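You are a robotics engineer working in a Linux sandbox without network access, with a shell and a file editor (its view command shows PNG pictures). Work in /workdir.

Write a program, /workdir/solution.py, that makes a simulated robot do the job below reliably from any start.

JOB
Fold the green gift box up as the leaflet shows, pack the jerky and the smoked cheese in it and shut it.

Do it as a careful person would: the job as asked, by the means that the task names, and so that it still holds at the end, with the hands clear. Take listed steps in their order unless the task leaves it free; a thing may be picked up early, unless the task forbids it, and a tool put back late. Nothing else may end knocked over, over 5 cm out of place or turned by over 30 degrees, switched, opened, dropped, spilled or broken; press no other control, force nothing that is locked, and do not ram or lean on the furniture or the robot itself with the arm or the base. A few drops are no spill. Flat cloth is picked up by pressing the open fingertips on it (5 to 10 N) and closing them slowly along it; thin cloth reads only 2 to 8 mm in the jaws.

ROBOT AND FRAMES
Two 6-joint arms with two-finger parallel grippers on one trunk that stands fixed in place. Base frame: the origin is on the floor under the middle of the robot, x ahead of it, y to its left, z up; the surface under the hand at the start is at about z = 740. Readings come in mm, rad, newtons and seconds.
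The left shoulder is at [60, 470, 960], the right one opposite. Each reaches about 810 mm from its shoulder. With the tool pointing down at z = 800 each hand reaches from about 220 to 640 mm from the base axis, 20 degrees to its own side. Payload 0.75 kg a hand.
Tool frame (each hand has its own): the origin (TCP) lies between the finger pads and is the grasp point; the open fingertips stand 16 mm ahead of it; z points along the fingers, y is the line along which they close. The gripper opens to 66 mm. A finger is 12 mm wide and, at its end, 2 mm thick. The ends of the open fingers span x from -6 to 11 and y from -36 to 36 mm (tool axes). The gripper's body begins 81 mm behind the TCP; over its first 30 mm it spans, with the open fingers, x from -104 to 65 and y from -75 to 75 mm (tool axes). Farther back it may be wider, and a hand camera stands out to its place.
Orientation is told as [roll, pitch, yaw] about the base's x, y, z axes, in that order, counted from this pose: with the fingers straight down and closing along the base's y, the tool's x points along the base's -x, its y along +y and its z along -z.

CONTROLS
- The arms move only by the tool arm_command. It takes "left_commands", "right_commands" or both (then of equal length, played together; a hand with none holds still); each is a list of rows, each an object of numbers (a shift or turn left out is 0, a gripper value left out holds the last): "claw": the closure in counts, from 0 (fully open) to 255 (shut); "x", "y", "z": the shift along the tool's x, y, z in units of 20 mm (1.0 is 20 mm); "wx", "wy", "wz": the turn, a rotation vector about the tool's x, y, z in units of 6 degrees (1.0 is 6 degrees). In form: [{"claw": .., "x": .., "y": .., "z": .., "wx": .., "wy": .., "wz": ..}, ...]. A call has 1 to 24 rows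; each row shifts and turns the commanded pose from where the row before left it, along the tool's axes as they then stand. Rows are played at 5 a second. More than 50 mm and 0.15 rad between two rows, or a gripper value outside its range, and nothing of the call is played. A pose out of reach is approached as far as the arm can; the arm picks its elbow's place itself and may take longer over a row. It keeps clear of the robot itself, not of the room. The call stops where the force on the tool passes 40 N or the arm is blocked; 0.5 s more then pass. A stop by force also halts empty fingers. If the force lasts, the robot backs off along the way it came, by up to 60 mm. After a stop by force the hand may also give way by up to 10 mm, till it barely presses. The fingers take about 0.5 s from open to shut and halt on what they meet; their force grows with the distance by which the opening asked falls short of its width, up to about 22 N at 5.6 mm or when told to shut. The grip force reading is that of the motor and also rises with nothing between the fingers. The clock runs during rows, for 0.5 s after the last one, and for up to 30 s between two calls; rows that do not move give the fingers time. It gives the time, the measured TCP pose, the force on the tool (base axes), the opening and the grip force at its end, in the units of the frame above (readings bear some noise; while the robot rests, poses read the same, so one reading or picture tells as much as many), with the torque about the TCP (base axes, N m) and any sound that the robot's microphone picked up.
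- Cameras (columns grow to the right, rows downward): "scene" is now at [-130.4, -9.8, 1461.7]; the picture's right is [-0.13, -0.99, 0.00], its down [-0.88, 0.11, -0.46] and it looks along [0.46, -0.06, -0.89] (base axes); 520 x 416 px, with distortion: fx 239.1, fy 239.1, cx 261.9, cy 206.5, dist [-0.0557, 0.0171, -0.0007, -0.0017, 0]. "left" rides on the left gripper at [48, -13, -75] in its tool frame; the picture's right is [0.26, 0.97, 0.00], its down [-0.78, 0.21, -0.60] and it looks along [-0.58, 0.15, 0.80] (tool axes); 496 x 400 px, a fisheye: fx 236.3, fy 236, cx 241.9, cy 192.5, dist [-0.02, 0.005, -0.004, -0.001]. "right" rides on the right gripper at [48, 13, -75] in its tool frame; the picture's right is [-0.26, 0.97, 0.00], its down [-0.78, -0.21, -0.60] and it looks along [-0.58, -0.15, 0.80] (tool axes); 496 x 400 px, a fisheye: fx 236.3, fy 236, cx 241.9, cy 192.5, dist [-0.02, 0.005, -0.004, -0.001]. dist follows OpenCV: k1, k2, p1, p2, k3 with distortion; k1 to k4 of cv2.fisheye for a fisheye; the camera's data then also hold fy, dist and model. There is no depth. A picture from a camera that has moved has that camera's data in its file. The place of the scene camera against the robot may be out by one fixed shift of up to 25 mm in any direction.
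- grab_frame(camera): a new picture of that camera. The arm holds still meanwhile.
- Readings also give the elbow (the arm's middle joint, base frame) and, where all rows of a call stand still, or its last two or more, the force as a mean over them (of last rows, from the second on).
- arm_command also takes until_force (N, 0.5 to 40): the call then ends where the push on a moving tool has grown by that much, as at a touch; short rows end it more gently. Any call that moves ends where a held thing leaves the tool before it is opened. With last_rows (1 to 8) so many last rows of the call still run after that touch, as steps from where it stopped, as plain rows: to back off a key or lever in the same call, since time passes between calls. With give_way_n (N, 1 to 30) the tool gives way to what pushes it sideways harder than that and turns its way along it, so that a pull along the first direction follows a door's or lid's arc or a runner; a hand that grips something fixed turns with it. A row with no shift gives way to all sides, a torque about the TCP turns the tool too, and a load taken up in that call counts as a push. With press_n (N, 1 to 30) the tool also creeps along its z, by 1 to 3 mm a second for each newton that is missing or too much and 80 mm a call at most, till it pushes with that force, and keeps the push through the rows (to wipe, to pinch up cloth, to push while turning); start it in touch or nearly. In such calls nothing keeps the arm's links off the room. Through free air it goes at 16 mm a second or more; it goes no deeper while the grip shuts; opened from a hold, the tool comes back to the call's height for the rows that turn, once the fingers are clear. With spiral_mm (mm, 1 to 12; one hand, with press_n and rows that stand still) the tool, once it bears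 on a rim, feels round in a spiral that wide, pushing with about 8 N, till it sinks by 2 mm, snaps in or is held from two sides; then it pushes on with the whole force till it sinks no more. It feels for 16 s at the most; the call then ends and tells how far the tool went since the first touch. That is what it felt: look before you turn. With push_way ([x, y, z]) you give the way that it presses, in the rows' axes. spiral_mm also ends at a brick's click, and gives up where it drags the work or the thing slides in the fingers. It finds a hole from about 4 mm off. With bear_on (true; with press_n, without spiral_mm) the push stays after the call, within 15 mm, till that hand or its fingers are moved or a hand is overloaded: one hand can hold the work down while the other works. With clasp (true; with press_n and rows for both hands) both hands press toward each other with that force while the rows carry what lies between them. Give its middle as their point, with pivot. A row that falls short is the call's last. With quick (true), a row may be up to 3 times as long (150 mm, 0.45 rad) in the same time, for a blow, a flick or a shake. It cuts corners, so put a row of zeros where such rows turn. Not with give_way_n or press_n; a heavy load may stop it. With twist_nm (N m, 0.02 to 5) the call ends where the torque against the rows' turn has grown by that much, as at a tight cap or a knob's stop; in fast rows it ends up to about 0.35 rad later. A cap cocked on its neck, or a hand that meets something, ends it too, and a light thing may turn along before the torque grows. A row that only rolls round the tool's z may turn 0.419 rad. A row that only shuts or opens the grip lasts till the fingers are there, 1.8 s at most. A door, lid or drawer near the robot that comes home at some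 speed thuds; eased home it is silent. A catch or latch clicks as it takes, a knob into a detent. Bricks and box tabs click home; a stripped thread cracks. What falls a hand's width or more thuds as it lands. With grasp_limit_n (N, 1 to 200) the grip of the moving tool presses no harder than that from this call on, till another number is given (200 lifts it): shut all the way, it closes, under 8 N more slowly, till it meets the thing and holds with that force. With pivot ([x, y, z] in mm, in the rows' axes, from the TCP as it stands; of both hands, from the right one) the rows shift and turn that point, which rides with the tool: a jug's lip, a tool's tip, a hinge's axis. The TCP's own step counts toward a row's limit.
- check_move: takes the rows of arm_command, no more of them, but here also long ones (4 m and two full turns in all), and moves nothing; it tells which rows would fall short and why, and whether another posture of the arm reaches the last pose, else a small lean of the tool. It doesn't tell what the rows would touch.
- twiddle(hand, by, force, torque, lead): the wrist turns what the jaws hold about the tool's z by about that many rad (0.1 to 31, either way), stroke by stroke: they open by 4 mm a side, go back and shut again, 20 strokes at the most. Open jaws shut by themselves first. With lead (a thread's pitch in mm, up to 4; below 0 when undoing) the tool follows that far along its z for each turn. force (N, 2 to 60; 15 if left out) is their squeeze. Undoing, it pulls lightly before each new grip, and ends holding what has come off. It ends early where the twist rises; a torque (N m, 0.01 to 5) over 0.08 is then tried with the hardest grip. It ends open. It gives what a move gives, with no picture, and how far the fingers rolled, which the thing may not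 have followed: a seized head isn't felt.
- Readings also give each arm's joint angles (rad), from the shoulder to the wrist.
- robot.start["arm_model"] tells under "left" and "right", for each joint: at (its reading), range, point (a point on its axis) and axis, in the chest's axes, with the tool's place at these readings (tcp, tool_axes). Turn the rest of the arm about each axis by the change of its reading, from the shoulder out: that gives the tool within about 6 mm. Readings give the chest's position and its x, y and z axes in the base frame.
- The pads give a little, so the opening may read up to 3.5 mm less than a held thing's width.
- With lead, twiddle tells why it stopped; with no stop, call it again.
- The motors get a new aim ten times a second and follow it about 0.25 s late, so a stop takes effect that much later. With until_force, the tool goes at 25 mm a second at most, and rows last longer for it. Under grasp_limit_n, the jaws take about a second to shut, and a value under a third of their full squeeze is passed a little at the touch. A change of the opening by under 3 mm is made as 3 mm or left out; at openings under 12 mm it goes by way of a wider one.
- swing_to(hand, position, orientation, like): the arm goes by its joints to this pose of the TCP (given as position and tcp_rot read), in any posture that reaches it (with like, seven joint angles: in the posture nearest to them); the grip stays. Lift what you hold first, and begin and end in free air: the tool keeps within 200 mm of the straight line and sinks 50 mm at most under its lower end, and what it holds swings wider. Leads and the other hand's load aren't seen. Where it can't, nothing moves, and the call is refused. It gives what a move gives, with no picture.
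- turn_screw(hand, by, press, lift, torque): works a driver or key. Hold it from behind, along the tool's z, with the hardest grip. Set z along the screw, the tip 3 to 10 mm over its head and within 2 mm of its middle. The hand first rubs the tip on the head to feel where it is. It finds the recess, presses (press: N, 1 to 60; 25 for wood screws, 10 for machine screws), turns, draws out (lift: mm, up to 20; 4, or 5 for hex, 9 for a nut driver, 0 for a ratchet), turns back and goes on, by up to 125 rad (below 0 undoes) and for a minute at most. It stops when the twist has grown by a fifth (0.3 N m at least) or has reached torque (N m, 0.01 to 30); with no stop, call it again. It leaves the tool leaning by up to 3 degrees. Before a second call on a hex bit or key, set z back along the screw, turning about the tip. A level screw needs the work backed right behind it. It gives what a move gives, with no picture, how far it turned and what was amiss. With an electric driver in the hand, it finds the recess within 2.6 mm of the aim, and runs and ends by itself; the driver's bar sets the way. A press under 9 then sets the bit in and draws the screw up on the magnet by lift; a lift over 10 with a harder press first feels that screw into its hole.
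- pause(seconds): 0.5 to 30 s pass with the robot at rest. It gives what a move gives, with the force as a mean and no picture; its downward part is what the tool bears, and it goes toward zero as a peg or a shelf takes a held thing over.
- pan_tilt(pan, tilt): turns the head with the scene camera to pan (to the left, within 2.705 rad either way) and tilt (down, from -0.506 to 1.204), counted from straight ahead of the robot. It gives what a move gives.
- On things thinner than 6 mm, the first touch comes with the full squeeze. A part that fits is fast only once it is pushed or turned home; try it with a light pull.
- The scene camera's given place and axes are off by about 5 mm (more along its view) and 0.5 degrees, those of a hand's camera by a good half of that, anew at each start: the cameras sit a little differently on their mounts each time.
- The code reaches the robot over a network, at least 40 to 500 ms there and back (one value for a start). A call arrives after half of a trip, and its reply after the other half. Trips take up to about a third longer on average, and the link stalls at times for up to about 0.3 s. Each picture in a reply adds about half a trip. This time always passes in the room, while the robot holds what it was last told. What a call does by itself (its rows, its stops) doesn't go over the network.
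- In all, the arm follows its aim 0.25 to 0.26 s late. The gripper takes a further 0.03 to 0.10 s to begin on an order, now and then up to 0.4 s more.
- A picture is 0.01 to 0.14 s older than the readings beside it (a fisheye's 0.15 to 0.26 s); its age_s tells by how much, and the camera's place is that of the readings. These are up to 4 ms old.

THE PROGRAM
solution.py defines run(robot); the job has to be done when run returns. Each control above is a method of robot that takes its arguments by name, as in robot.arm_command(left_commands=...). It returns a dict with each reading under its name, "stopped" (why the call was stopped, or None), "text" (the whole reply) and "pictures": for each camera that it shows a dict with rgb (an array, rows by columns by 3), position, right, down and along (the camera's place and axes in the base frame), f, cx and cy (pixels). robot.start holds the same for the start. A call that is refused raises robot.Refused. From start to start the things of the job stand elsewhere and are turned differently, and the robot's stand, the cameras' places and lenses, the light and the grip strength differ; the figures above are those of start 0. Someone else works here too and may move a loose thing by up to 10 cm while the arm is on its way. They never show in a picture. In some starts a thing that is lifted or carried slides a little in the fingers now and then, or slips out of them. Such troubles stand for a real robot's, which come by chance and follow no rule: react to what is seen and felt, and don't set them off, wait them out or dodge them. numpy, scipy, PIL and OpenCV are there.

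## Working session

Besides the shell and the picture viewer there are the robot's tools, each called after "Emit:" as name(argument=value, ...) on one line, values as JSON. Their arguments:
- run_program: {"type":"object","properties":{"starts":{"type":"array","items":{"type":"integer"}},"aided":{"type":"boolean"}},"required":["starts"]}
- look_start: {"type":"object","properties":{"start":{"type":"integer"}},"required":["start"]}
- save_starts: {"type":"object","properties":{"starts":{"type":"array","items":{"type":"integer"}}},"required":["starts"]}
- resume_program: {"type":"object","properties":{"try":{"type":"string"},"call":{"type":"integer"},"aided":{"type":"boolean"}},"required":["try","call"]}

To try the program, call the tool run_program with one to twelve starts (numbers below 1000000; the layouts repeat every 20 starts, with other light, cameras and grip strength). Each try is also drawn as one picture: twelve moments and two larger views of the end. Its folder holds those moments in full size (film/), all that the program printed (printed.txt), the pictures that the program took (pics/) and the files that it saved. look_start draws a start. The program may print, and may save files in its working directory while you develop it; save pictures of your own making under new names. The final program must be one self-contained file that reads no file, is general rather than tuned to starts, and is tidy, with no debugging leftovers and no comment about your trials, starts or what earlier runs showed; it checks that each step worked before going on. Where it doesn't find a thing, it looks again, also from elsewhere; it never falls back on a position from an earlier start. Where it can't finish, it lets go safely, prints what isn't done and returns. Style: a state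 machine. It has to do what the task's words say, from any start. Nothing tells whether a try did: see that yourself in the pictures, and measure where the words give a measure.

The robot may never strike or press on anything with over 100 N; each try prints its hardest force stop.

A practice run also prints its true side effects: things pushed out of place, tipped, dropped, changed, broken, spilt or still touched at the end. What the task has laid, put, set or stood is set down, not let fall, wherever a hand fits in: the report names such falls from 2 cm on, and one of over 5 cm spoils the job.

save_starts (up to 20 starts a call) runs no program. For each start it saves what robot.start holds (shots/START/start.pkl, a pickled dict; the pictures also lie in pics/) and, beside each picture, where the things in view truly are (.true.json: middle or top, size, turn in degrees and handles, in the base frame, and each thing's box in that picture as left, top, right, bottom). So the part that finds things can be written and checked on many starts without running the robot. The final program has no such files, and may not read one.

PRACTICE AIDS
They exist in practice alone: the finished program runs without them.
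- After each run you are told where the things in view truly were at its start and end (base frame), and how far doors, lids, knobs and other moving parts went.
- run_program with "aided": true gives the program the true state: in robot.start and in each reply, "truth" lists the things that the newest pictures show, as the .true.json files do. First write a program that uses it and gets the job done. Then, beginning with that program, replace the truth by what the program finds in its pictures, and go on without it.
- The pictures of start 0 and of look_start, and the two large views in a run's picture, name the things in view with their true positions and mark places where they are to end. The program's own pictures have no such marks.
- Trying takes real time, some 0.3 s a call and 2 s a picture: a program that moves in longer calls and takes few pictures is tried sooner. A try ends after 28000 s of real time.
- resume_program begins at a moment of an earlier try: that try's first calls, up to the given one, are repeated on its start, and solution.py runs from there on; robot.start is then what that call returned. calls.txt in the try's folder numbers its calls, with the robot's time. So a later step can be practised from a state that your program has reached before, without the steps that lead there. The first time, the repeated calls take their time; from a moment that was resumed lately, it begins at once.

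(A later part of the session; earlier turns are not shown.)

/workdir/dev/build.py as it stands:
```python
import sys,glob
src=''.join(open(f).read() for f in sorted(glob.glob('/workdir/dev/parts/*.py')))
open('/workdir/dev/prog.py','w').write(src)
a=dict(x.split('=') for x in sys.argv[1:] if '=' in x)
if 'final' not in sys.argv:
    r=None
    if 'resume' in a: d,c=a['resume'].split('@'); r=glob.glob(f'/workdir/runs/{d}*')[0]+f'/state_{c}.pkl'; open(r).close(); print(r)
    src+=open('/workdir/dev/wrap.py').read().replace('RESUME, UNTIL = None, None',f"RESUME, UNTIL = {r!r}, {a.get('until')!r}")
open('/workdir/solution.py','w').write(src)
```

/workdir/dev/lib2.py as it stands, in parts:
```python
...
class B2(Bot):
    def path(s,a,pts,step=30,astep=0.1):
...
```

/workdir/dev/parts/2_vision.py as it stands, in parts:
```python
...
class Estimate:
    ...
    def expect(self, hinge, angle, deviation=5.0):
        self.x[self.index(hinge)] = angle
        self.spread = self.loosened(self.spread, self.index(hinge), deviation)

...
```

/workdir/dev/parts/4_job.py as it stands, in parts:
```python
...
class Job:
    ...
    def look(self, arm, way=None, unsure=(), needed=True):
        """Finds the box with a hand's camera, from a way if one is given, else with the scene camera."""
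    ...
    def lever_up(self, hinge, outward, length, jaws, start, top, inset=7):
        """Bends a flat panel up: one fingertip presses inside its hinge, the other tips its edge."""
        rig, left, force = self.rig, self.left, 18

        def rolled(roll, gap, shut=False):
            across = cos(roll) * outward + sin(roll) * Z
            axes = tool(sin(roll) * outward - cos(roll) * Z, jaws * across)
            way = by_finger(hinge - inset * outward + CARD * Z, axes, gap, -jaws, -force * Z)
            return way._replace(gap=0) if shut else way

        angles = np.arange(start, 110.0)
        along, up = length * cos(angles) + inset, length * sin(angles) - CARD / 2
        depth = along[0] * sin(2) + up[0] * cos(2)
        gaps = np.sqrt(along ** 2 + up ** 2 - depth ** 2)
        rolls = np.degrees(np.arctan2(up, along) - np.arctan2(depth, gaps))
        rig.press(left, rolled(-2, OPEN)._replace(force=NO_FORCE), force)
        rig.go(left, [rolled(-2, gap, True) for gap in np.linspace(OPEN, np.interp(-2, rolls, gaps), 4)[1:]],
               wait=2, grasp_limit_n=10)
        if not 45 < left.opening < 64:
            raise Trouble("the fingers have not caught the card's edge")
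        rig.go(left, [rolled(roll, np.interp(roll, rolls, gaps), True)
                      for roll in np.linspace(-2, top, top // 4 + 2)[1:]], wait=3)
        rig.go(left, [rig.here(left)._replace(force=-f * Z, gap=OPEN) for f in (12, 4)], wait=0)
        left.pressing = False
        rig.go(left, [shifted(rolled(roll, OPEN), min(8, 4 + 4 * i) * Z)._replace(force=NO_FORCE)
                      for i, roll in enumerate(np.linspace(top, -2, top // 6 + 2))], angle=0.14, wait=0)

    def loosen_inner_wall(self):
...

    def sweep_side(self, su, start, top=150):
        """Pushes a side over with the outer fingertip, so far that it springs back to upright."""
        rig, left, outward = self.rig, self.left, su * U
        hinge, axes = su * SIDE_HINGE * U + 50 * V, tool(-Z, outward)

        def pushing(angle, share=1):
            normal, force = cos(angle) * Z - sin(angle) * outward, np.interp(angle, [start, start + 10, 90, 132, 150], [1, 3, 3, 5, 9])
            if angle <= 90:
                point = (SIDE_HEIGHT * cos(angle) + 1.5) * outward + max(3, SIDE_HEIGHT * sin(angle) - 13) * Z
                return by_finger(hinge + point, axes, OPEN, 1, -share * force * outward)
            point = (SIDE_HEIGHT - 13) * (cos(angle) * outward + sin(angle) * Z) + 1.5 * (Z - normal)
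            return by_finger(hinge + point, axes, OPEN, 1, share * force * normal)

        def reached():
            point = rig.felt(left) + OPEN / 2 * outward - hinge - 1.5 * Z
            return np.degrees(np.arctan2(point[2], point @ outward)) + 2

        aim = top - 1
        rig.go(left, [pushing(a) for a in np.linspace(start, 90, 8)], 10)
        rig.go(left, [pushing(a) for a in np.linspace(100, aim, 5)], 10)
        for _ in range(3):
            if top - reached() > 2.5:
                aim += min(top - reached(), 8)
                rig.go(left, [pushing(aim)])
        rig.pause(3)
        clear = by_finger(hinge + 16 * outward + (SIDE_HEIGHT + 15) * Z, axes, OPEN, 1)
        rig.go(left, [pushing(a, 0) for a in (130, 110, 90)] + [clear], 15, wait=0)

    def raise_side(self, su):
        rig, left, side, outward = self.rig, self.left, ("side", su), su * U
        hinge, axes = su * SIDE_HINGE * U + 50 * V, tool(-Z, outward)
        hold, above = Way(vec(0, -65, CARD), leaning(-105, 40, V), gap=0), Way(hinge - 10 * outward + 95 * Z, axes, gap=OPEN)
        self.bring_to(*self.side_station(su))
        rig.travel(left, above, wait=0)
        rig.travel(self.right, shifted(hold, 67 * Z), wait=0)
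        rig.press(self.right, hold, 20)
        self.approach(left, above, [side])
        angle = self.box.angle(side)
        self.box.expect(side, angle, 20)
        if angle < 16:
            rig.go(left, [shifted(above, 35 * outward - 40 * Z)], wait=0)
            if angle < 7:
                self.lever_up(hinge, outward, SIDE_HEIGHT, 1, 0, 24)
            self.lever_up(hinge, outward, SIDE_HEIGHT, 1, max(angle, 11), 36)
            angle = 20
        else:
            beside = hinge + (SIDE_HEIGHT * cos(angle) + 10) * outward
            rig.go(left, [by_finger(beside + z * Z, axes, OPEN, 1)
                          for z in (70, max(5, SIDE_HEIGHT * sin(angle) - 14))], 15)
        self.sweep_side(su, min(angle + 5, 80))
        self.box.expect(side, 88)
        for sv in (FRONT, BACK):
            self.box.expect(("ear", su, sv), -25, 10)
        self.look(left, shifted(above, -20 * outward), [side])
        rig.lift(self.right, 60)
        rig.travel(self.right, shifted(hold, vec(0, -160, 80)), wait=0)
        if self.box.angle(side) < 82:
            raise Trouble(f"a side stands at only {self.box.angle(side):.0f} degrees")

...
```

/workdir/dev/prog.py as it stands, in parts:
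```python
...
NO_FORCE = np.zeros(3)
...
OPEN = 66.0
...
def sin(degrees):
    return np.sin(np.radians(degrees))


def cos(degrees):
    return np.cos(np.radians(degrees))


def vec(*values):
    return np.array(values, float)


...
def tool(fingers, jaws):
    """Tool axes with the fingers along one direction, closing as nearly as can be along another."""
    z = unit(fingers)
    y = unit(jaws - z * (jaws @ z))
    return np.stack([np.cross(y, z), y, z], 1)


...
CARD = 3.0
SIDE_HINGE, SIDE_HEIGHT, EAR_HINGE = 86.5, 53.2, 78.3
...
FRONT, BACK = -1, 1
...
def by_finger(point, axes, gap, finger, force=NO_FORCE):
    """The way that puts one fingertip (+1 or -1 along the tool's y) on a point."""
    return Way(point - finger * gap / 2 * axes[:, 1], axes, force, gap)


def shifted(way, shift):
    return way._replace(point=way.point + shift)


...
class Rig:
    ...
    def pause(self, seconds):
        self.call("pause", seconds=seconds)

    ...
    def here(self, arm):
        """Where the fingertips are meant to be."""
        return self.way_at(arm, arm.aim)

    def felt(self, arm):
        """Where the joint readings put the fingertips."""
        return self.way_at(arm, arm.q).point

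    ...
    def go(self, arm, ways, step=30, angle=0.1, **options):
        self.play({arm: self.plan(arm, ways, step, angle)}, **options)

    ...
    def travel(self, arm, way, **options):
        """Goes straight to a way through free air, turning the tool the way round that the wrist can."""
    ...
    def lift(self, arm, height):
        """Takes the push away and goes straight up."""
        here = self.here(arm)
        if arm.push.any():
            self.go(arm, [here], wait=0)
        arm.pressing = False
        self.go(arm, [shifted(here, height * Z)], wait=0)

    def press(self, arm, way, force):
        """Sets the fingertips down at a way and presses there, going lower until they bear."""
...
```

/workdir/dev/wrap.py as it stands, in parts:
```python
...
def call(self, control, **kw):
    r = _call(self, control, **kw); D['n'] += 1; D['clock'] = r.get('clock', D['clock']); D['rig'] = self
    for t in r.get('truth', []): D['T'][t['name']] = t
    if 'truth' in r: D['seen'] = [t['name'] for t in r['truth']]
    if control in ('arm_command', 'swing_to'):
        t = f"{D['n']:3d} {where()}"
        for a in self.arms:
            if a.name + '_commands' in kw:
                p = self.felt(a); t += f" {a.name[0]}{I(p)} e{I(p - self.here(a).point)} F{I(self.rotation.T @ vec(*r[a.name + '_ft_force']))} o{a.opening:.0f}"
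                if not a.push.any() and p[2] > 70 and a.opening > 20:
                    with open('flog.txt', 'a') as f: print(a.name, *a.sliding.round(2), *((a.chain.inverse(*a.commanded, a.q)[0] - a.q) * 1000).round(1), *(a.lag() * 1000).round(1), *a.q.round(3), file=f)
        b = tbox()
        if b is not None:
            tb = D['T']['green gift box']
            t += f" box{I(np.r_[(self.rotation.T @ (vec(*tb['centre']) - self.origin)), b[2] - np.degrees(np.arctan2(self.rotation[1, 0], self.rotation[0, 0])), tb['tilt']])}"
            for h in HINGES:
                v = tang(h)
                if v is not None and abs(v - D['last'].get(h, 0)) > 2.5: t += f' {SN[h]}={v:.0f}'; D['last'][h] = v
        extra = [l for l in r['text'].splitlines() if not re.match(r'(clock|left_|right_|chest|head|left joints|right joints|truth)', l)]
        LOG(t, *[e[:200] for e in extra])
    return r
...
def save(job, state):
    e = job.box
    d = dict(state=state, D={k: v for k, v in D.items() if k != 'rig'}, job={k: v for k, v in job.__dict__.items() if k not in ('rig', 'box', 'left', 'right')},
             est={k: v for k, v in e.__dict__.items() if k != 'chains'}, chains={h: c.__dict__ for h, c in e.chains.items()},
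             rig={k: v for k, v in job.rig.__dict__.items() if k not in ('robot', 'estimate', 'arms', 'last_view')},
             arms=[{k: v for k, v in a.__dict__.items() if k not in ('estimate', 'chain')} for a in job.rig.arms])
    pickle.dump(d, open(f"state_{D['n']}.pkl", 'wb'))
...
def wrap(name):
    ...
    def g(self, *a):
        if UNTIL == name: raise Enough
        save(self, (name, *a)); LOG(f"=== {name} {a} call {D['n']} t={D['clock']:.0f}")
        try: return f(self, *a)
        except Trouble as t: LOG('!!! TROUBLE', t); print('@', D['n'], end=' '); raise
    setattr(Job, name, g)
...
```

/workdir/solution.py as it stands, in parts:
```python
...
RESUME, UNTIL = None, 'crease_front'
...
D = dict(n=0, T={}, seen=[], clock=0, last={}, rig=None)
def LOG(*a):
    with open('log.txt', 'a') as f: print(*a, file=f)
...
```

```bash
cd /workdir && sed -i 's/(clock|left_|right_|chest|head|left joints|right joints|truth)/(clock|left_|right_|chest|head|left joints|right joints|truth|stops so far)/' dev/wrap.py; for s in 3 9 10; do echo "--- $s"; grep -E "lever_up:109[79]|sweep_side:11(33|37|40)|TROUBLE|LOOK.*[RL]s=|===" runs/050_start$s/log.txt | awk '/=== loosen/,/=== fold_ears/' | sed -E 's/stops so far.*//; s/box\[[^]]*\]//; s/pose\[[^]]*\]//' | cut -c1-130; done
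```

```text
--- 3
=== loosen_inner_wall () call 147 t=242
158 lever_up:1097 l[0 -160 18] e[0 -2 1] F[5 -8 13] o53  T=16 I=18
159 lever_up:1099 l[0 -162 21] e[0 -4 4] F[2 -1 5] o65  T=1 I=3
164 lever_up:1097 l[0 -154 22] e[0 -1 1] F[-1 3 22] o52  T=10 I=40
165 lever_up:1099 l[1 -158 27] e[1 -4 6] F[-2 2 8] o65  T=2 I=16
=== raise_side (1,) call 167 t=276
178 LOOK left True n151 s0.97 0.7s  err[0.8 5.3 0.2] I=21~1/16 Rs=1~1/0
184 lever_up:1097 l[108 49 15] e[2 -1 0] F[5 -2 12] o57  Rs=29
185 lever_up:1099 l[111 51 17] e[5 1 2] F[3 -1 3] o65  Rs=10
190 lever_up:1097 l[107 49 19] e[5 -1 -0] F[8 -1 11] o49  Rs=48
191 lever_up:1099 l[110 51 24] e[8 1 5] F[5 0 4] o65  Rs=22
194 sweep_side:1133 l[20 49 27] e[1 -1 3] F[9 -1 15] o66  Rs=143 RFe=-15 RBe=-15
195 sweep_side:1137 l[19 49 25] e[1 -1 4] F[6 -1 18] o66  Rs=147 RFe=-27 RBe=-27
197 sweep_side:1140 l[69 51 67] e[-1 1 -1] F[-1 0 -4] o66  Rs=87
200 LOOK left True n165 s0.92 0.8s  err[ 2.3  5.2 -0.4] I=20~1/16 Rs=87~0/87
=== raise_side (-1,) call 203 t=336
235 LOOK left True n172 s0.99 0.6s  err[1.4 3.5 0.4] I=21~1/16 RFe=-27~1/-18 Ls=-1~2/0
241 lever_up:1097 l[-107 51 14] e[0 1 -0] F[-8 6 23] o57  Ls=28
242 lever_up:1099 l[-110 51 17] e[-4 1 2] F[-4 5 12] o65  Ls=9
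247 lever_up:1097 l[-103 51 19] e[-1 1 -0] F[-10 9 28] o54  Ls=50
248 lever_up:1099 l[-106 51 23] e[-4 1 3] F[-9 6 14] o64  Ls=22
251 sweep_side:1133 l[-16 50 27] e[4 0 3] F[-10 4 15] o66  Ls=142 LFe=-14 LBe=-14
253 sweep_side:1140 l[-70 50 67] e[-1 0 -1] F[6 -5 -4] o66  Ls=82 LFe=-8 LBe=-8
256 LOOK left True n170 s0.98 0.4s  err[1.3 6.5 0.8] I=21~1/16 RFe=-27~1/-19 RBe=-27~0/-22 Ls=82~1/82 LFe=-25~10/-8
!!! TROUBLE a side stands at only 82 degrees
=== raise_side (-1,) call 267 t=449
279 LOOK left True n158 s0.98 0.6s  err[1.1 4.9 0.6] I=21~1/16 RFe=-26~1/-19 RBe=-26~0/-22 Ls=82~1/82 LFe=-25~10/-8
282 sweep_side:1133 l[-20 52 25] e[0 2 1] F[-13 5 16] o66  Ls=146 LFe=-25 LBe=-25
284 sweep_side:1140 l[-70 50 68] e[0 0 -1] F[7 -4 -4] o66  Ls=88 LFe=-17 LBe=-17
287 LOOK left True n184 s0.98 0.6s  err[1.  5.8 0.5] I=21~1/16 RFe=-26~1/-19 RBe=-26~0/-20 Ls=88~1/88 LFe=-25~10/-17
=== fold_ears (1,) call 290 t=489
--- 9
=== loosen_inner_wall () call 112 t=199
123 lever_up:1097 l[-2 -161 18] e[-2 -3 1] F[3 -5 16] o54  T=19 I=15
124 lever_up:1099 l[-2 -163 20] e[-2 -5 3] F[4 -7 6] o65  T=3 I=0
129 lever_up:1097 l[-1 -153 22] e[-1 0 2] F[-1 4 24] o52  T=13 I=34
130 lever_up:1099 l[-1 -158 27] e[-1 -5 6] F[-3 2 10] o65  T=4 I=12
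=== raise_side (1,) call 132 t=234
143 LOOK left True n152 s0.92 0.6s  err[ 0.8  2.4 -1. ] T=0~0/4 I=19~1/12 Rs=1~1/0
149 lever_up:1097 l[108 53 15] e[1 3 -0] F[8 -5 10] o52  Rs=26
150 lever_up:1099 l[110 55 17] e[4 5 2] F[0 1 7] o65  Rs=9
155 lever_up:1097 l[104 49 19] e[2 -1 -0] F[4 -3 13] o49  Rs=48
156 lever_up:1099 l[107 49 24] e[5 -1 5] F[7 -4 4] o65  Rs=20
159 sweep_side:1133 l[16 49 27] e[-4 -1 3] F[8 -2 14] o66  Rs=141 RFe=-11 RBe=-11
161 sweep_side:1140 l[67 53 67] e[-2 3 -1] F[0 0 -5] o66  Rs=82 RFe=-8 RBe=-8
164 LOOK left True n152 s0.88 0.5s  err[ 1.7  1.4 -0.4] T=0~0/4 I=19~1/12 Rs=81~1/82 RFe=-26~1/-8
!!! TROUBLE a side stands at only 81 degrees
=== raise_side (1,) call 175 t=309
186 LOOK left True n135 s0.82 0.7s  err[ 1.9  1.5 -1.2] T=0~0/4 I=20~1/12 Rs=81~1/82 RFe=-25~1/-8
189 sweep_side:1133 l[19 49 27] e[-1 -1 3] F[9 0 14] o66  Rs=145 RFe=-23 RBe=-23
190 sweep_side:1137 l[18 49 25] e[-1 -1 4] F[8 0 17] o66  Rs=148 RFe=-32 RBe=-32
192 sweep_side:1140 l[67 50 66] e[-2 0 -2] F[-1 0 -4] o66  Rs=91
195 LOOK left True n170 s0.92 0.6s  err[ 1.7  1.7 -1.1] T=0~0/4 I=20~1/12 Rs=91~0/91
=== raise_side (-1,) call 198 t=347
230 LOOK left True n177 s0.98 0.7s  err[ 2.3 -1.8 -0.3] T=0~0/4 I=20~1/12 Ls=-1~2/0
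236 lever_up:1097 l[-106 52 14] e[0 2 -1] F[-10 8 26] o57  Ls=28
237 lever_up:1099 l[-110 52 17] e[-3 2 2] F[-7 7 13] o65  Ls=9
242 lever_up:1097 l[-104 53 19] e[-2 3 -1] F[-15 12 31] o53  Ls=49
243 lever_up:1099 l[-108 53 23] e[-6 3 3] F[1 -1 -1] o61  Ls=21 
!!! TROUBLE the move was stopped: stopped in row 3 (left hand): the force on the tool passed its limit at 47 N (the readings are f
=== raise_side (-1,) call 254 t=443
257 LOOK left True n230 s0.95 0.4s  err[ 2.4  1.2 -0.2] T=0~0/4? I=20~1/12? Ls=-7~2/21
266 LOOK left True n174 s0.99 0.6s  err[ 2.1 -1.1 -0.2] T=0~0/4 I=20~1/12 Ls=17~2/21
269 sweep_side:1133 l[-20 51 24] e[0 1 1] F[-14 6 19] o66  Ls=144 LFe=-18 LBe=-18 
271 sweep_side:1140 l[-70 51 66] e[-1 1 -2] F[6 -5 -4] o66  Ls=84 LFe=-15 LBe=-15 
274 LOOK left True n187 s0.98 0.7s  err[ 1.1 -1.   0.1] T=0~0/4 I=20~1/12 Ls=84~1/84 LFe=-25~10/-15
=== fold_ears (1,) call 277 t=485
--- 10
=== loosen_inner_wall () call 111 t=185
122 lever_up:1097 l[0 -160 19] e[0 -2 2] F[7 -8 15] o54  T=16 I=19
123 lever_up:1099 l[-1 -161 21] e[-1 -3 4] F[1 0 10] o65  T=1 I=3
128 lever_up:1097 l[3 -155 22] e[3 -2 1] F[2 -2 19] o48  T=6 I=41
129 lever_up:1099 l[3 -160 28] e[3 -7 7] F[4 -6 5] o65  T=0 I=16
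=== raise_side (1,) call 131 t=220
142 LOOK left True n146 s0.86 0.6s  err[-1.4 -0.1 -0.1] I=20~1/16 Rs=0~1/0
148 lever_up:1097 l[107 50 17] e[1 0 2] F[5 -4 20] o59  Rs=30
149 lever_up:1099 l[110 50 18] e[4 0 3] F[0 -1 10] o66  Rs=10
154 lever_up:1097 l[107 50 21] e[5 0 2] F[5 0 14] o52  Rs=52
155 lever_up:1099 l[111 51 25] e[9 1 5] F[3 2 5] o64  Rs=24
158 sweep_side:1133 l[23 53 25] e[3 3 2] F[9 2 14] o66  Rs=141 RFe=-11 RBe=-11
159 sweep_side:1137 l[22 53 23] e[4 3 3] F[5 2 18] o66  Rs=145 RFe=-22 RBe=-22
160 sweep_side:1137 l[21 53 22] e[4 3 4] F[7 1 19] o66  Rs=148 RFe=-30 RBe=-29
162 sweep_side:1140 l[69 51 65] e[0 1 -3] F[0 0 -5] o66  Rs=88
165 LOOK left True n160 s0.82 0.4s  err[-0.6  0.7 -0.1] I=21~1/16 Rs=87~0/88
=== raise_side (-1,) call 168 t=282
180 LOOK left True n181 s0.94 0.9s  err[ 1.  -1.3  0.6] I=21~1/16 Ls=-1~2/0
186 lever_up:1097 l[-106 50 15] e[1 0 0] F[-9 8 30] o58  Ls=29
187 lever_up:1099 l[-108 50 17] e[-2 0 2] F[-6 3 17] o64  Ls=9
192 lever_up:1097 l[-102 51 20] e[0 1 1] F[-13 11 36] o55  Ls=51
193 lever_up:1099 l[-105 51 23] e[-3 1 4] F[0 -1 -2] o60  Ls=22 
!!! TROUBLE the move was stopped: stopped in row 3 (left hand): the force on the tool passed its limit at 46 N (the readings are f
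=== raise_side (-1,) call 204 t=344
207 LOOK left True n232 s0.89 0.4s  err[-0.5 -0.8  0.4] I=21~1/16? Ls=-7~2/22
216 LOOK left True n174 s0.97 0.6s  err[ 0.3 -1.3  0.7] I=21~1/16 Ls=19~2/22
219 sweep_side:1133 l[-22 49 25] e[-2 -1 1] F[-15 6 19] o66  Ls=144 LFe=-19 LBe=-19 
220 sweep_side:1137 l[-20 49 22] e[-2 -1 1] F[-12 3 19] o66  Ls=149 LFe=-33 LBe=-33 
222 sweep_side:1140 l[-70 52 65] e[-1 2 -3] F[6 -5 -5] o66  Ls=88 LFe=-28 LBe=-28 
225 LOOK left True n180 s0.95 0.7s  err[-0.1 -1.1  1.4] I=21~1/16 Ls=87~1/88
=== fold_ears (1,) call 228 t=386
```

```bash
cd /workdir && python3 - <<'E'
import sys; sys.path.insert(0,'dev'); from ed import *
rep("""        if UNTIL == name: raise Enough
        save(self, (name, *a)); LOG(f"=== {name} {a} call {D['n']} t={D['clock']:.0f}")
""","""        save(self, (name, *a)); LOG(f"=== {name} {a} call {D['n']} t={D['clock']:.0f}")
        if UNTIL == name: raise Enough
""")
rep("""        def rolled(roll, gap, shut=False):
            across = cos(roll) * outward + sin(roll) * Z
            axes = tool(sin(roll) * outward - cos(roll) * Z, jaws * across)
            way = by_finger(hinge - inset * outward + CARD * Z, axes, gap, -jaws, -force * Z)
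            return way._replace(gap=0) if shut else way

""","""        def opened(roll, gap=OPEN, down=0):
            axes = tool(sin(roll) * outward - cos(roll) * Z, jaws * (cos(roll) * outward + sin(roll) * Z))
            return by_finger(hinge - inset * outward + CARD * Z, axes, gap, -jaws, -down * Z)

        def squeezing(roll, down):
            return opened(roll, np.interp(roll, rolls, gaps), down)._replace(gap=0)

""")
rep("""        rig.press(left, rolled(-2, OPEN)._replace(force=NO_FORCE), force)
        rig.go(left, [rolled(-2, gap, True) for gap in np.linspace(OPEN, np.interp(-2, rolls, gaps), 4)[1:]],
               wait=2, grasp_limit_n=10)
""","""        rig.press(left, opened(-2), force)
        rig.go(left, [squeezing(-2, force)], 1.5, wait=2, grasp_limit_n=10)
""")
rep("""        rig.go(left, [rolled(roll, np.interp(roll, rolls, gaps), True)
                      for roll in np.linspace(-2, top, top // 4 + 2)[1:]], wait=3)
        rig.go(left, [rig.here(left)._replace(force=-f * Z, gap=OPEN) for f in (12, 4)], wait=0)
        left.pressing = False
        rig.go(left, [shifted(rolled(roll, OPEN), min(8, 4 + 4 * i) * Z)._replace(force=NO_FORCE)
                      for i, roll in enumerate(np.linspace(top, -2, top // 6 + 2))], angle=0.14, wait=0)
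""","""        rig.go(left, [squeezing(roll, force - max(roll, 0) / 12) for roll in np.linspace(-2, top, top // 4 + 2)[1:]], wait=3)
        rig.go(left, [squeezing(top, 5), opened(top, down=2)], wait=0)
        left.pressing = False
        rig.go(left, [shifted(opened(roll), min(8, 4 + 4 * i) * Z)
                      for i, roll in enumerate(np.linspace(top, -2, top // 6 + 2))], angle=0.14, wait=0)
""")
rep("def sweep_side(self, su, start, top=150):","def sweep_side(self, su, start, top):")
rep("""        def reached():
            point = rig.felt(left) + OPEN / 2 * outward - hinge - 1.5 * Z
            return np.degrees(np.arctan2(point[2], point @ outward)) + 2

        aim = top - 1
        rig.go(left, [pushing(a) for a in np.linspace(start, 90, 8)], 10)
        rig.go(left, [pushing(a) for a in np.linspace(100, aim, 5)], 10)
        for _ in range(3):
            if top - reached() > 2.5:
                aim += min(top - reached(), 8)
                rig.go(left, [pushing(aim)])
        rig.pause(3)
""","""        rig.go(left, [pushing(a) for a in np.linspace(start, 90, 8)], 10, wait=0)
        rig.go(left, [pushing(a) for a in (100, 112, 124, 135, 142, 147, top)], 10, wait=2)
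        rig.pause(3)
""")
rep("""        angle = self.box.angle(side)
        self.box.expect(side, angle, 20)
        if angle < 16:
            rig.go(left, [shifted(above, 35 * outward - 40 * Z)], wait=0)
            if angle < 7:
                self.lever_up(hinge, outward, SIDE_HEIGHT, 1, 0, 24)
            self.lever_up(hinge, outward, SIDE_HEIGHT, 1, max(angle, 11), 36)
            angle = 20
        else:
            beside = hinge + (SIDE_HEIGHT * cos(angle) + 10) * outward
            rig.go(left, [by_finger(beside + z * Z, axes, OPEN, 1)
                          for z in (70, max(5, SIDE_HEIGHT * sin(angle) - 14))], 15)
        self.sweep_side(su, min(angle + 5, 80))
        self.box.expect(side, 88)
        for sv in (FRONT, BACK):
            self.box.expect(("ear", su, sv), -25, 10)
        self.look(left, shifted(above, -20 * outward), [side])
        rig.lift(self.right, 60)
        rig.travel(self.right, shifted(hold, vec(0, -160, 80)), wait=0)
        if self.box.angle(side) < 82:
""","""        for top in (152, 156, 160):
            angle = self.box.angle(side)
            if angle > 85:
                break
            self.box.expect(side, angle, 20)
            if angle < 15:
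                rig.go(left, [shifted(above, 35 * outward - 40 * Z)], wait=0)
                if angle < 7:
                    self.lever_up(hinge, outward, SIDE_HEIGHT, 1, 0, 24)
                self.lever_up(hinge, outward, SIDE_HEIGHT, 1, max(angle, 11), 36)
                angle = 20
            else:
                beside = hinge + (SIDE_HEIGHT * cos(angle) + 10) * outward
                rig.go(left, [by_finger(beside + z * Z, axes, OPEN, 1)
                              for z in (70, max(5, SIDE_HEIGHT * sin(angle) - 14))], 15)
            self.sweep_side(su, min(angle + 5, 80), top)
            self.box.expect(side, 88)
            for sv in (FRONT, BACK):
                self.box.expect(("ear", su, sv), -20, 10)
            self.look(left, shifted(above, -20 * outward), [side])
        rig.lift(self.right, 60)
        rig.travel(self.right, shifted(hold, vec(0, -160, 80)), wait=0)
        if self.box.angle(side) < 83:
""")
E
awk '/=== fold_ears \(1/,/enough/' runs/050_start9/log.txt | sed -E 's/stops so far.*//' | cut -c1-150 | grep -E "LOOK|fold_ear:11(83|85|88)|carry|fold_ears" | head -60
```

```text
=== fold_ears (1,) call 277 t=485
281 LOOK left True n218 s0.92 0.9s pose[390.6 168.8  -0.6] err[ 2.6  0.8 -0.6] T=0~0/4 I=20~1/12 RFe=-36~1/-32 RBe=-36~5/-32 LFe=-25~10/-15
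282 carry_by_side:1027 l[-80 43 95] e[0 2 -2] F[0 2 3] o51 box[-3 -1 2 1 0] 
283 carry_by_side:1027 l[-86 32 81] e[0 2 -2] F[-3 5 1] o51 box[-3 -1 2 1 0] 
284 carry_by_side:1028 l[-86 31 29] e[1 1 1] F[2 0 4] o51 box[-3 -1 2 1 0] 
285 carry_by_side:1029 l[-87 32 27] e[-1 2 -1] F[0 2 3] o2 box[-3 -1 1 1 0] Ls=89 
286 carry_by_side:1031 l[-89 33 29] e[-2 3 -2] F[1 -1 -6] o2 box[-5 1 3 1 1] 
287 carry_by_side:1034 l[-87 31 27] e[0 1 -1] F[2 -2 4] o2 box[-2 -2 2 0 0] 
288 carry_by_side:1035 l[-89 32 26] e[-2 2 -2] F[-1 3 2] o50 box[-2 -2 2 0 0] Ls=84 
289 carry_by_side:1036 l[-86 29 80] e[0 -1 -3] F[0 1 -6] o50 box[-2 -2 2 0 0] 
293 LOOK left True n225 s0.96 1.1s pose[368.3 168.2  -0.1] err[ 2.3  0.2 -0.1] T=0~0/4 I=20~1/12 RFe=-36~1/-32 RBe=-36~5/-32 LFe=-25~10/-15
294 fold_ears:1199 r[-53 -187 57] e[-1 -2 -1] F[-6 -9 2] o0 box[-2 0 2 0 0] 
295 fold_ears:1199 r[-66 -179 51] e[-1 -1 -2] F[-5 -9 2] o0 box[-2 0 2 0 0] 
296 fold_ears:1200 r[-65 -179 17] e[0 -1 0] F[-2 -7 4] o0 box[-2 0 2 0 0] 
297 fold_ears:1200 r[-65 -177 5] e[0 1 2] F[-4 -9 8] o0 box[-2 1 4 0 0] F=-3 T=-0 I=3 
298 fold_ears:1200 r[-65 -177 5] e[0 1 2] F[0 2 14] o0 box[-2 2 4 0 0] 
302 fold_ear:1183 l[98 -109 26] e[0 1 -6] F[5 -4 2] o2 box[-2 2 3 0 0] RFe=-20 
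303 fold_ear:1185 l[53 -68 29] e[-1 1 -3] F[11 -10 -5] o2 box[-2 1 7 0 0] Rs=88 RFe=104 
304 fold_ear:1185 l[70 -50 30] e[0 -1 -2] F[-10 7 2] o3 box[0 0 8 -1 1] Rs=85 RFe=146 
306 fold_ear:1188 l[52 -77 29] e[0 1 -3] F[-9 9 3] o2 box[-2 1 6 0 0] RFe=90 
311 fold_ear:1183 l[97 111 29] e[-1 1 -3] F[0 -1 2] o2 box[-3 1 6 0 0] Rs=89 RBe=-20 
312 fold_ear:1185 l[53 71 30] e[-1 2 -2] F[-8 7 2] o2 box[-3 1 6 0 0] RBe=104 
313 fold_ear:1185 l[69 52 29] e[-1 4 -3] F[-8 8 2] o3 box[-3 1 4 0 0] Rs=86 RBe=146 
315 fold_ear:1188 l[53 80 30] e[0 1 -2] F[9 -5 -4] o2 box[-3 1 5 0 0] RBe=90 
318 fold_ears:1205 r[-65 -178 5] e[0 0 2] F[1 0 3] o0 box[-3 2 5 0 0] 
319 fold_ears:1205 r[-64 -178 53] e[1 0 0] F[6 7 -5] o0 box[-3 1 2 0 0] T=4 I=9 
320 fold_ears:1206 r[-25 -271 93] e[0 -3 0] F[7 7 -5] o0 box[-3 1 2 0 0] 
=== fold_ears (-1,) call 320 t=580
323 LOOK left True n210 s0.96 0.9s pose[367.  170.7   0.1] err[2.  1.7 0.1] T=0~0/4 Rs=90~0/87 LFe=-24~5/-15 LBe=-17~1/-15
324 fold_ears:1199 r[63 -180 51] e[-2 -2 -2] F[-10 -10 2] o0 box[-2 -2 2 0 0] 
325 fold_ears:1200 r[63 -180 17] e[-2 -2 -0] F[-8 -9 3] o0 box[-2 -2 2 0 0] 
326 fold_ears:1200 r[64 -179 5] e[-1 -1 2] F[-8 -9 6] o0 box[-2 -2 3 1 0] T=-0 I=2 
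327 fold_ears:1200 r[64 -179 4] e[-1 -1 1] F[0 0 16] o0 box[-2 -1 3 1 1] 
330 fold_ear:1183 l[-98 -110 31] e[1 1 -1] F[2 -3 1] o2 box[-2 -1 5 1 1] Ls=88 LFe=-21 
331 fold_ear:1185 l[-56 -73 31] e[-2 -3 -1] F[6 -11 -4] o2 box[-2 -1 3 1 1] Ls=92 LFe=105 
332 fold_ear:1185 l[-72 -55 34] e[-1 -7 2] F[7 -9 -4] o4 box[-2 -1 3 0 1] Ls=83 LFe=144 
334 fold_ear:1188 l[-56 -80 31] e[-3 -1 -1] F[-5 8 4] o2 box[-1 -1 2 0 0] Ls=88 LFe=90 
339 fold_ear:1183 l[-97 113 31] e[-1 2 -1] F[0 -1 1] o2 box[-1 -1 3 0 1] Ls=89 LBe=-18 
340 fold_ear:1185 l[-51 66 33] e[3 -3 1] F[-2 2 2] o2 box[-4 -2 4 1 1] LBe=105 
341 fold_ear:1185 l[-67 44 33] e[3 -5 1] F[8 -10 -5] o2 box[-2 -1 4 0 1] LBe=151 
343 fold_ear:1188 l[-50 77 32] e[2 -1 0] F[7 -8 -5] o2 box[-3 -1 3 1 1] LBe=90 
346 fold_ears:1205 r[63 -178 4] e[-2 0 1] F[-4 -7 4] o0 box[-3 -1 3 1 1] 
347 fold_ears:1205 r[65 -178 51] e[0 0 -2] F[7 7 -5] o0 box[-3 -1 2 1 0] T=4 I=7 
348 fold_ears:1206 r[25 -269 91] e[0 -1 -2] F[8 7 -3] o0 box[-3 -1 2 1 0] 
```

```bash
cd /workdir && python3 dev/build.py && python3 dev/dry2.py 1 560 | tail -5
```

```text
   put smoked cheese [ 321. -227.   83.] -> [ 315. -295.  263.]
   put smoked cheese [ 315. -295.  263.] -> [399.   1. 270.]
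   put jerky [ 518. -200.  -66.] -> [338.   1. 270.]
The box is folded, packed and shut.
calls 451 seconds 737.3 pictures 63
```

Emit:
run_program(starts=[0,1,8,11], aided=true)

```text
start 0: the program ran to its end; ended at 1237 s after 667 calls; force stops 3, the hardest at 40 N; side effects: none; picture: runs/051_start0/film.png
truly, at the start (base frame, mm): green gift box middle [338.0, 16.0, 741.0], turned 1.0 degrees; jerky middle [381.0, -315.0, 750.0], turned 174.0 degrees; green gift box inside top [338.0, 17.0, 743.0], turned 1.0 degrees; smoked cheese middle [466.0, -228.0, 751.0], turned 161.0 degrees; green gift box left side middle [224.0, 14.0, 741.0], turned to -0.0 degrees (shut 90.0, open 0.0); green gift box back wall middle [336.0, 124.0, 741.0], turned to -0.0 degrees (shut 90.0, open 0.0); green gift box left back ear middle [223.0, 122.0, 741.0], turned to 0.0 degrees (shut 90.0, open 0.0); green gift box front wall middle [339.0, -93.0, 741.0], turned to -0.0 degrees (shut 90.0, open 0.0); green gift box left front ear middle [226.0, -93.0, 741.0], turned to -0.0 degrees (shut 90.0, open 0.0); condenser middle [408.0, -513.0, 748.0], turned -90.0 degrees; green gift box wall top middle [340.0, -122.0, 741.0], turned to -0.0 degrees (shut 90.0, open 0.0); breaker points middle [333.0, -513.0, 748.0], turned -90.0 degrees; green gift box right side middle [451.0, 17.0, 741.0], turned to -0.0 degrees (shut 90.0, open 0.0); green gift box inner wall middle [340.0, -152.0, 741.0], turned to -0.0 degrees (shut 90.0, open 0.0); green gift box right back ear middle [449.0, 125.0, 741.0], turned to 0.0 degrees (shut 90.0, open 0.0); green gift box right front ear middle [452.0, -90.0, 741.0], turned to -0.0 degrees (shut 90.0, open 0.0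)
truly, at the end (base frame, mm): green gift box middle [352.0, -24.0, 741.0], turned -5.0 degrees; jerky middle [320.0, -18.0, 753.0], turned -94.0 degrees; green gift box inside top [352.0, -22.0, 743.0], turned -5.0 degrees; smoked cheese middle [386.0, -15.0, 754.0], turned -97.0 degrees; green gift box lid flap middle [371.0, 196.0, 889.0], turned to 65.3 degrees (shut 90.0, open 0.0); green gift box wall top middle [345.0, -102.0, 795.0], turned to 78.0 degrees (shut 90.0, open 0.0); breaker points middle [333.0, -513.0, 748.0], turned -90.0 degrees; green gift box front wall middle [344.0, -106.0, 768.0], turned to 89.6 degrees (shut 90.0, open 0.0); green gift box inner wall middle [345.0, -99.0, 770.0], turned to 101.0 degrees (shut 90.0, open 0.0); condenser middle [408.0, -513.0, 748.0], turned -90.0 degrees; green gift box left lid wing middle [282.0, 151.0, 825.0], turned to 84.0 degrees (shut 90.0, open 0.0); green gift box lid middle [367.0, 158.0, 810.0], turned to 40.5 degrees (shut 90.0, open 0.0); green gift box left side middle [265.0, -17.0, 768.0], turned to 88.6 degrees (shut 90.0, open 0.0); breaker plate middle [359.0, -610.0, 749.0], turned -90.0 degrees; green gift box right lid wing middle [450.0, 137.0, 825.0], turned to 84.1 degrees (shut 90.0, open 0.0); green gift box right side middle [438.0, -32.0, 768.0], turned to 88.6 degrees (shut 90.0, open 0.0)
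truly, parts that move: green gift box left side turns from 90 (shut) to 0 (open) degrees: -0 at the start, -0 to 153.1 on the way, 88.6 at the end; green gift box back wall turns from 90 (shut) to 0 (open) degrees: -0 at the start, -1.8 to 30.3 on the way, 10 at the end; green gift box left back ear turns from 90 (shut) to 0 (open) degrees: 0 at the start, -52.4 to 148.9 on the way, 85.2 at the end; green gift box front wall turns from 90 (shut) to 0 (open) degrees: -0 at the start, -3.5 to 90.5 on the way, 89.6 at the end; green gift box left front ear turns from 90 (shut) to 0 (open) degrees: -0 at the start, -52.5 to 144.2 on the way, 89.6 at the end; green gift box wall top turns from 90 (shut) to 0 (open) degrees: -0 at the start, -4.1 to 88.8 on the way, 78 at the end; green gift box right side turns from 90 (shut) to 0 (open) degrees: -0 at the start, -0 to 158.6 on the way, 88.6 at the end; green gift box inner wall turns from 90 (shut) to 0 (open) degrees: -0 at the start, -0 to 123.8 on the way, 101 at the end
@ 312 crease_front: the move was stopped: stopped in row 5 (right hand): the force on the tool passed its limit at 40 N (the readings are from after the stop); the commanded pose is now the measured one
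@ 350 roll_front: the right hand cannot reach [406.  45. 760.]
@ 413 raise_back: the back wall has not stayed up
@ 581 shut_lid: the move was stopped: stopped in row 4 (left hand): the force on the tool passed its limit at 40 N (the readings are from after the stop); the commanded pose is now the measured one
@ 612 shut_lid: the move was stopped: stopped in row 4 (left hand): the arm was blocked (hand on something outside); the commanded pose is now the measured one
@ 644 shut_lid: the move was stopped: stopped in row 4 (left hand): the force on the tool passed its limit at 40 N (the readings are from after the stop); the commanded pose is now the measured one
@ 659 shut_lid: the front wall is not between the fingers
Not done: shut_lid, press_lid

start 1: the program ran to its end; ended at 837 s after 450 calls; force stops 0; side effects: none; picture: runs/051_start1/film.png
truly, at the start (base frame, mm): green gift box middle [339.0, 35.0, 741.0], turned 9.0 degrees; jerky middle [518.0, -200.0, 750.0], turned -66.0 degrees; green gift box inside top [339.0, 37.0, 743.0], turned 9.0 degrees; smoked cheese middle [321.0, -227.0, 751.0], turned 83.0 degrees; green gift box back wall middle [322.0, 142.0, 741.0], turned to -0.0 degrees (shut 90.0, open 0.0); green gift box inner wall middle [367.0, -130.0, 741.0], turned to -0.0 degrees (shut 90.0, open 0.0); green gift box right back ear middle [433.0, 160.0, 741.0], turned to 0.0 degrees (shut 90.0, open 0.0); green gift box wall top middle [362.0, -101.0, 741.0], turned to -0.0 degrees (shut 90.0, open 0.0); green gift box right side middle [451.0, 54.0, 741.0], turned to -0.0 degrees (shut 90.0, open 0.0); green gift box front wall middle [357.0, -72.0, 741.0], turned to -0.0 degrees (shut 90.0, open 0.0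); green gift box left back ear middle [210.0, 123.0, 741.0], turned to 0.0 degrees (shut 90.0, open 0.0); green gift box lid middle [305.0, 244.0, 741.0], turned to 0.0 degrees (shut 90.0, open 0.0); green gift box left side middle [228.0, 17.0, 741.0], turned to -0.0 degrees (shut 90.0, open 0.0); green gift box left front ear middle [246.0, -90.0, 741.0], turned to -0.0 degrees (shut 90.0, open 0.0); green gift box right lid wing middle [405.0, 264.0, 741.0], turned to 0.0 degrees (shut 90.0, open 0.0); green gift box right front ear middle [469.0, -52.0, 741.0], turned to -0.0 degrees (shut 90.0, open 0.0)
truly, at the end (base frame, mm): green gift box middle [390.0, 104.0, 742.0], turned 1.0 degrees; jerky middle [518.0, -200.0, 750.0], turned -66.0 degrees; green gift box inside top [390.0, 105.0, 743.0], turned 1.0 degrees; smoked cheese middle [326.0, -302.0, 751.0], turned 83.0 degrees; green gift box lid flap middle [386.0, 413.0, 742.0], turned to 0.6 degrees (shut 90.0, open 0.0); green gift box left lid wing middle [285.0, 317.0, 742.0], turned to 0.5 degrees (shut 90.0, open 0.0); green gift box lid middle [388.0, 315.0, 741.0], turned to 0.0 degrees (shut 90.0, open 0.0); breaker points middle [333.0, -513.0, 748.0], turned -90.0 degrees; condenser middle [408.0, -513.0, 748.0], turned -90.0 degrees; green gift box left back ear middle [329.0, 184.0, 771.0], turned to 84.3 degrees (shut 90.0, open 0.0); green gift box right lid wing middle [490.0, 320.0, 742.0], turned to 1.3 degrees (shut 90.0, open 0.0); green gift box back wall middle [389.0, 212.0, 742.0], turned to -0.0 degrees (shut 90.0, open 0.0); green gift box right back ear middle [457.0, 194.0, 774.0], turned to 68.3 degrees (shut 90.0, open 0.0); green gift box inner wall middle [392.0, -27.0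, 797.0], turned to 36.2 degrees (shut 90.0, open 0.0); breaker plate middle [359.0, -610.0, 749.0], turned -90.0 degrees; green gift box wall top middle [392.0, -27.0, 768.0], turned to 31.4 degrees (shut 90.0, open 0.0)
truly, parts that move: green gift box back wall turns from 90 (shut) to 0 (open) degrees: -0 at the start, -2.9 to 3.1 on the way, -0 at the end; green gift box inner wall turns from 90 (shut) to 0 (open) degrees: -0 at the start, -0 to 123.2 on the way, 36.2 at the end; green gift box right back ear turns from 90 (shut) to 0 (open) degrees: 0 at the start, -69.2 to 145.9 on the way, 68.3 at the end; green gift box wall top turns from 90 (shut) to 0 (open) degrees: -0 at the start, -0.5 to 60.5 on the way, 31.4 at the end; green gift box right side turns from 90 (shut) to 0 (open) degrees: -0 at the start, -0 to 158.2 on the way, 74.1 at the end; green gift box front wall turns from 90 (shut) to 0 (open) degrees: -0 at the start, -5.2 to 90.6 on the way, 26.2 at the end; green gift box left back ear turns from 90 (shut) to 0 (open) degrees: 0 at the start, -48.9 to 148.8 on the way, 84.3 at the end; green gift box lid turns from 90 (shut) to 0 (open) degrees: 0 at the start, -2 to 0.5 on the way, 0 at the end
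@ 343 roll_front: the front wall reads 17 mm between the fingers
@ 385 latch_front: the tabs did not click
letting go: the right hand cannot reach [429. -15. 813.]
@ 412 latch_front: the right hand cannot reach [478. -50. 761.]
letting go: the right hand cannot reach [444. -26. 825.]
@ 427 latch_front: the right hand cannot reach [448.  -9. 766.]
@ 442 latch_front: the right hand cannot reach [454.  32. 820.]
Not done: latch_front, raise_back, fold_wing -1, fold_wing 1, fold_flap, pack smoked cheese, pack jerky, shut_lid, press_lid

start 8: the program ran to its end; ended at 779 s after 446 calls; force stops 0; side effects: none; picture: runs/051_start8/film.png
truly, at the start (base frame, mm): green gift box middle [442.0, -16.0, 741.0], turned 12.0 degrees; jerky middle [332.0, -260.0, 750.0], turned 179.0 degrees; green gift box inside top [442.0, -14.0, 743.0], turned 12.0 degrees; smoked cheese middle [609.0, -287.0, 751.0], turned -98.0 degrees; green gift box left back ear middle [309.0, 65.0, 741.0], turned to 0.0 degrees (shut 90.0, open 0.0); green gift box left side middle [332.0, -40.0, 741.0], turned to -0.0 degrees (shut 90.0, open 0.0); green gift box back wall middle [419.0, 90.0, 741.0], turned to -0.0 degrees (shut 90.0, open 0.0); green gift box left lid wing middle [296.0, 172.0, 741.0], turned to 0.0 degrees (shut 90.0, open 0.0); green gift box left front ear middle [355.0, -145.0, 741.0], turned to -0.0 degrees (shut 90.0, open 0.0); green gift box lid middle [397.0, 191.0, 741.0], turned to 0.0 degrees (shut 90.0, open 0.0); green gift box inner wall middle [478.0, -179.0, 741.0], turned to -0.0 degrees (shut 90.0, open 0.0); green gift box front wall middle [465.0, -122.0, 741.0], turned to -0.0 degrees (shut 90.0, open 0.0); green gift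 box wall top middle [472.0, -151.0, 741.0], turned to -0.0 degrees (shut 90.0, open 0.0); green gift box right back ear middle [530.0, 113.0, 741.0], turned to 0.0 degrees (shut 90.0, open 0.0); green gift box right side middle [553.0, 8.0, 741.0], turned to -0.0 degrees (shut 90.0, open 0.0); breaker points middle [433.0, -513.0, 748.0], turned -90.0 degrees
truly, at the end (base frame, mm): green gift box middle [384.0, 94.0, 742.0], turned -2.0 degrees; jerky middle [332.0, -260.0, 750.0], turned 179.0 degrees; green gift box inside top [384.0, 96.0, 743.0], turned -2.0 degrees; smoked cheese middle [609.0, -287.0, 751.0], turned -98.0 degrees; green gift box left lid wing middle [287.0, 311.0, 742.0], turned to 0.9 degrees (shut 90.0, open 0.0); green gift box lid flap middle [392.0, 404.0, 742.0], turned to 0.4 degrees (shut 90.0, open 0.0); green gift box lid middle [389.0, 305.0, 741.0], turned to 0.0 degrees (shut 90.0, open 0.0); breaker points middle [433.0, -513.0, 748.0], turned -90.0 degrees; green gift box left back ear middle [327.0, 177.0, 770.0], turned to 83.9 degrees (shut 90.0, open 0.0); green gift box right lid wing middle [492.0, 306.0, 742.0], turned to 0.6 degrees (shut 90.0, open 0.0); green gift box back wall middle [387.0, 202.0, 742.0], turned to -0.0 degrees (shut 90.0, open 0.0); green gift box inner wall middle [380.0, -46.0, 778.0], turned to 56.7 degrees (shut 90.0, open 0.0); condenser middle [508.0, -513.0, 748.0], turned -90.0 degrees; green gift box right back ear middle [451.0, 181.0, 773.0], turned to 68.6 degrees (shut 90.0, open 0.0); green gift box wall top middle [380.0, -43.0, 750.0], turned to 27.5 degrees (shut 90.0, open 0.0); green gift box left side middle [296.0, 96.0, 768.0], turned to 86.4 degrees (shut 90.0, open 0.0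)
truly, parts that move: green gift box left back ear turns from 90 (shut) to 0 (open) degrees: 0 at the start, -53.3 to 147.6 on the way, 83.9 at the end; green gift box left side turns from 90 (shut) to 0 (open) degrees: -0 at the start, -0 to 153.4 on the way, 86.4 at the end; green gift box back wall turns from 90 (shut) to 0 (open) degrees: -0 at the start, -1.7 to 1.9 on the way, -0 at the end; green gift box left lid wing turns from 90 (shut) to 0 (open) degrees: 0 at the start, 0 to 0.9 on the way, 0.9 at the end; green gift box left front ear turns from 90 (shut) to 0 (open) degrees: -0 at the start, -53.3 to 141.5 on the way, 79.9 at the end; green gift box lid turns from 90 (shut) to 0 (open) degrees: 0 at the start, -0.7 to 2 on the way, 0 at the end; green gift box inner wall turns from 90 (shut) to 0 (open) degrees: -0 at the start, -0 to 123.8 on the way, 56.7 at the end; green gift box front wall turns from 90 (shut) to 0 (open) degrees: -0 at the start, -6 to 90.5 on the way, 6.5 at the end
@ 348 roll_front: the front wall reads 20 mm between the fingers
@ 386 latch_front: the right hand cannot reach [432.  -9. 761.]
@ 415 latch_front: the right hand cannot reach [450.  22. 761.]
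@ 427 latch_front: the right hand cannot reach [451.  21. 820.]
@ 438 latch_front: the right hand cannot reach [451.  21. 820.]
Not done: latch_front, raise_back, fold_wing -1, fold_wing 1, fold_flap, pack smoked cheese, pack jerky, shut_lid, press_lid

start 11: the program ran to its end; ended at 776 s after 415 calls; force stops 0; side effects: none; picture: runs/051_start11/film.png
truly, at the start (base frame, mm): green gift box middle [418.0, 87.0, 741.0], turned -4.0 degrees; jerky middle [390.0, -183.0, 750.0], turned 19.0 degrees; green gift box inside top [418.0, 89.0, 743.0], turned -4.0 degrees; smoked cheese middle [534.0, -140.0, 751.0], turned 24.0 degrees; green gift box inner wall middle [405.0, -80.0, 741.0], turned to -0.0 degrees (shut 90.0, open 0.0); green gift box wall top middle [408.0, -51.0, 741.0], turned to -0.0 degrees (shut 90.0, open 0.0); green gift box left front ear middle [297.0, -11.0, 741.0], turned to -0.0 degrees (shut 90.0, open 0.0); green gift box front wall middle [410.0, -21.0, 741.0], turned to -0.0 degrees (shut 90.0, open 0.0); green gift box left side middle [305.0, 96.0, 741.0], turned to -0.0 degrees (shut 90.0, open 0.0); green gift box left back ear middle [314.0, 203.0, 741.0], turned to 0.0 degrees (shut 90.0, open 0.0); green gift box right front ear middle [523.0, -29.0, 741.0], turned to -0.0 degrees (shut 90.0, open 0.0); green gift box back wall middle [426.0, 195.0, 741.0], turned to -0.0 degrees (shut 90.0, open 0.0); green gift box left lid wing middle [332.0, 309.0, 741.0], turned to 0.0 degrees (shut 90.0, open 0.0); green gift box right side middle [531.0, 79.0, 741.0], turned to -0.0 degrees (shut 90.0, open 0.0); green gift box lid middle [434.0, 298.0, 741.0], turned to 0.0 degrees (shut 90.0, open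 0.0); breaker points middle [433.0, -463.0, 748.0], turned -90.0 degrees
truly, at the end (base frame, mm): green gift box middle [367.0, 53.0, 742.0], turned -3.0 degrees; jerky middle [413.0, -266.0, 750.0], turned 19.0 degrees; green gift box inside top [367.0, 55.0, 743.0], turned -3.0 degrees; smoked cheese middle [534.0, -140.0, 751.0], turned 24.0 degrees; green gift box lid flap middle [381.0, 363.0, 742.0], turned to 1.3 degrees (shut 90.0, open 0.0); green gift box left lid wing middle [274.0, 272.0, 742.0], turned to 0.2 degrees (shut 90.0, open 0.0); breaker points middle [433.0, -463.0, 748.0], turned -90.0 degrees; green gift box lid middle [376.0, 264.0, 742.0], turned to -0.0 degrees (shut 90.0, open 0.0); green gift box inner wall middle [361.0, -62.0, 815.0], turned to 33.6 degrees (shut 90.0, open 0.0); green gift box wall top middle [361.0, -63.0, 786.0], turned to 10.0 degrees (shut 90.0, open 0.0); condenser middle [508.0, -463.0, 748.0], turned -90.0 degrees; green gift box front wall middle [362.0, -45.0, 762.0], turned to 51.3 degrees (shut 90.0, open 0.0); green gift box right lid wing middle [479.0, 263.0, 742.0], turned to 0.5 degrees (shut 90.0, open 0.0); green gift box left front ear middle [307.0, -23.0, 767.0], turned to 88.4 degrees (shut 90.0, open 0.0); green gift box left back ear middle [314.0, 137.0, 767.0], turned to 84.2 degrees (shut 90.0, open 0.0); breaker plate middle [459.0, -560.0, 749.0], turned -90.0 degrees
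truly, parts that move: green gift box inner wall turns from 90 (shut) to 0 (open) degrees: -0 at the start, -0 to 122.9 on the way, 33.6 at the end; green gift box wall top turns from 90 (shut) to 0 (open) degrees: -0 at the start, -2.1 to 60.4 on the way, 10 at the end; green gift box left front ear turns from 90 (shut) to 0 (open) degrees: -0 at the start, -65.4 to 144.8 on the way, 88.4 at the end; green gift box front wall turns from 90 (shut) to 0 (open) degrees: -0 at the start, -3.7 to 90.6 on the way, 51.3 at the end; green gift box left side turns from 90 (shut) to 0 (open) degrees: -0 at the start, -0 to 157 on the way, 91.4 at the end; green gift box left back ear turns from 90 (shut) to 0 (open) degrees: 0 at the start, -65.3 to 147 on the way, 84.2 at the end; green gift box right front ear turns from 90 (shut) to 0 (open) degrees: -0 at the start, -69.9 to 147.6 on the way, 81.2 at the end; green gift box back wall turns from 90 (shut) to 0 (open) degrees: -0 at the start, -4 to 1.4 on the way, 0 at the end
@ 351 latch_front: the tabs did not click
letting go: the right hand cannot reach [434. -18. 815.]
@ 369 latch_front: the box is not to be seen
letting go: the right hand cannot reach [431. -23. 850.]
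@ 388 latch_front: the right hand cannot reach [463. -32. 766.]
@ 407 latch_front: the box does not lie still
Not done: latch_front, raise_back, fold_wing -1, fold_wing 1, fold_flap, pack smoked cheese, pack jerky, shut_lid, press_lid
```

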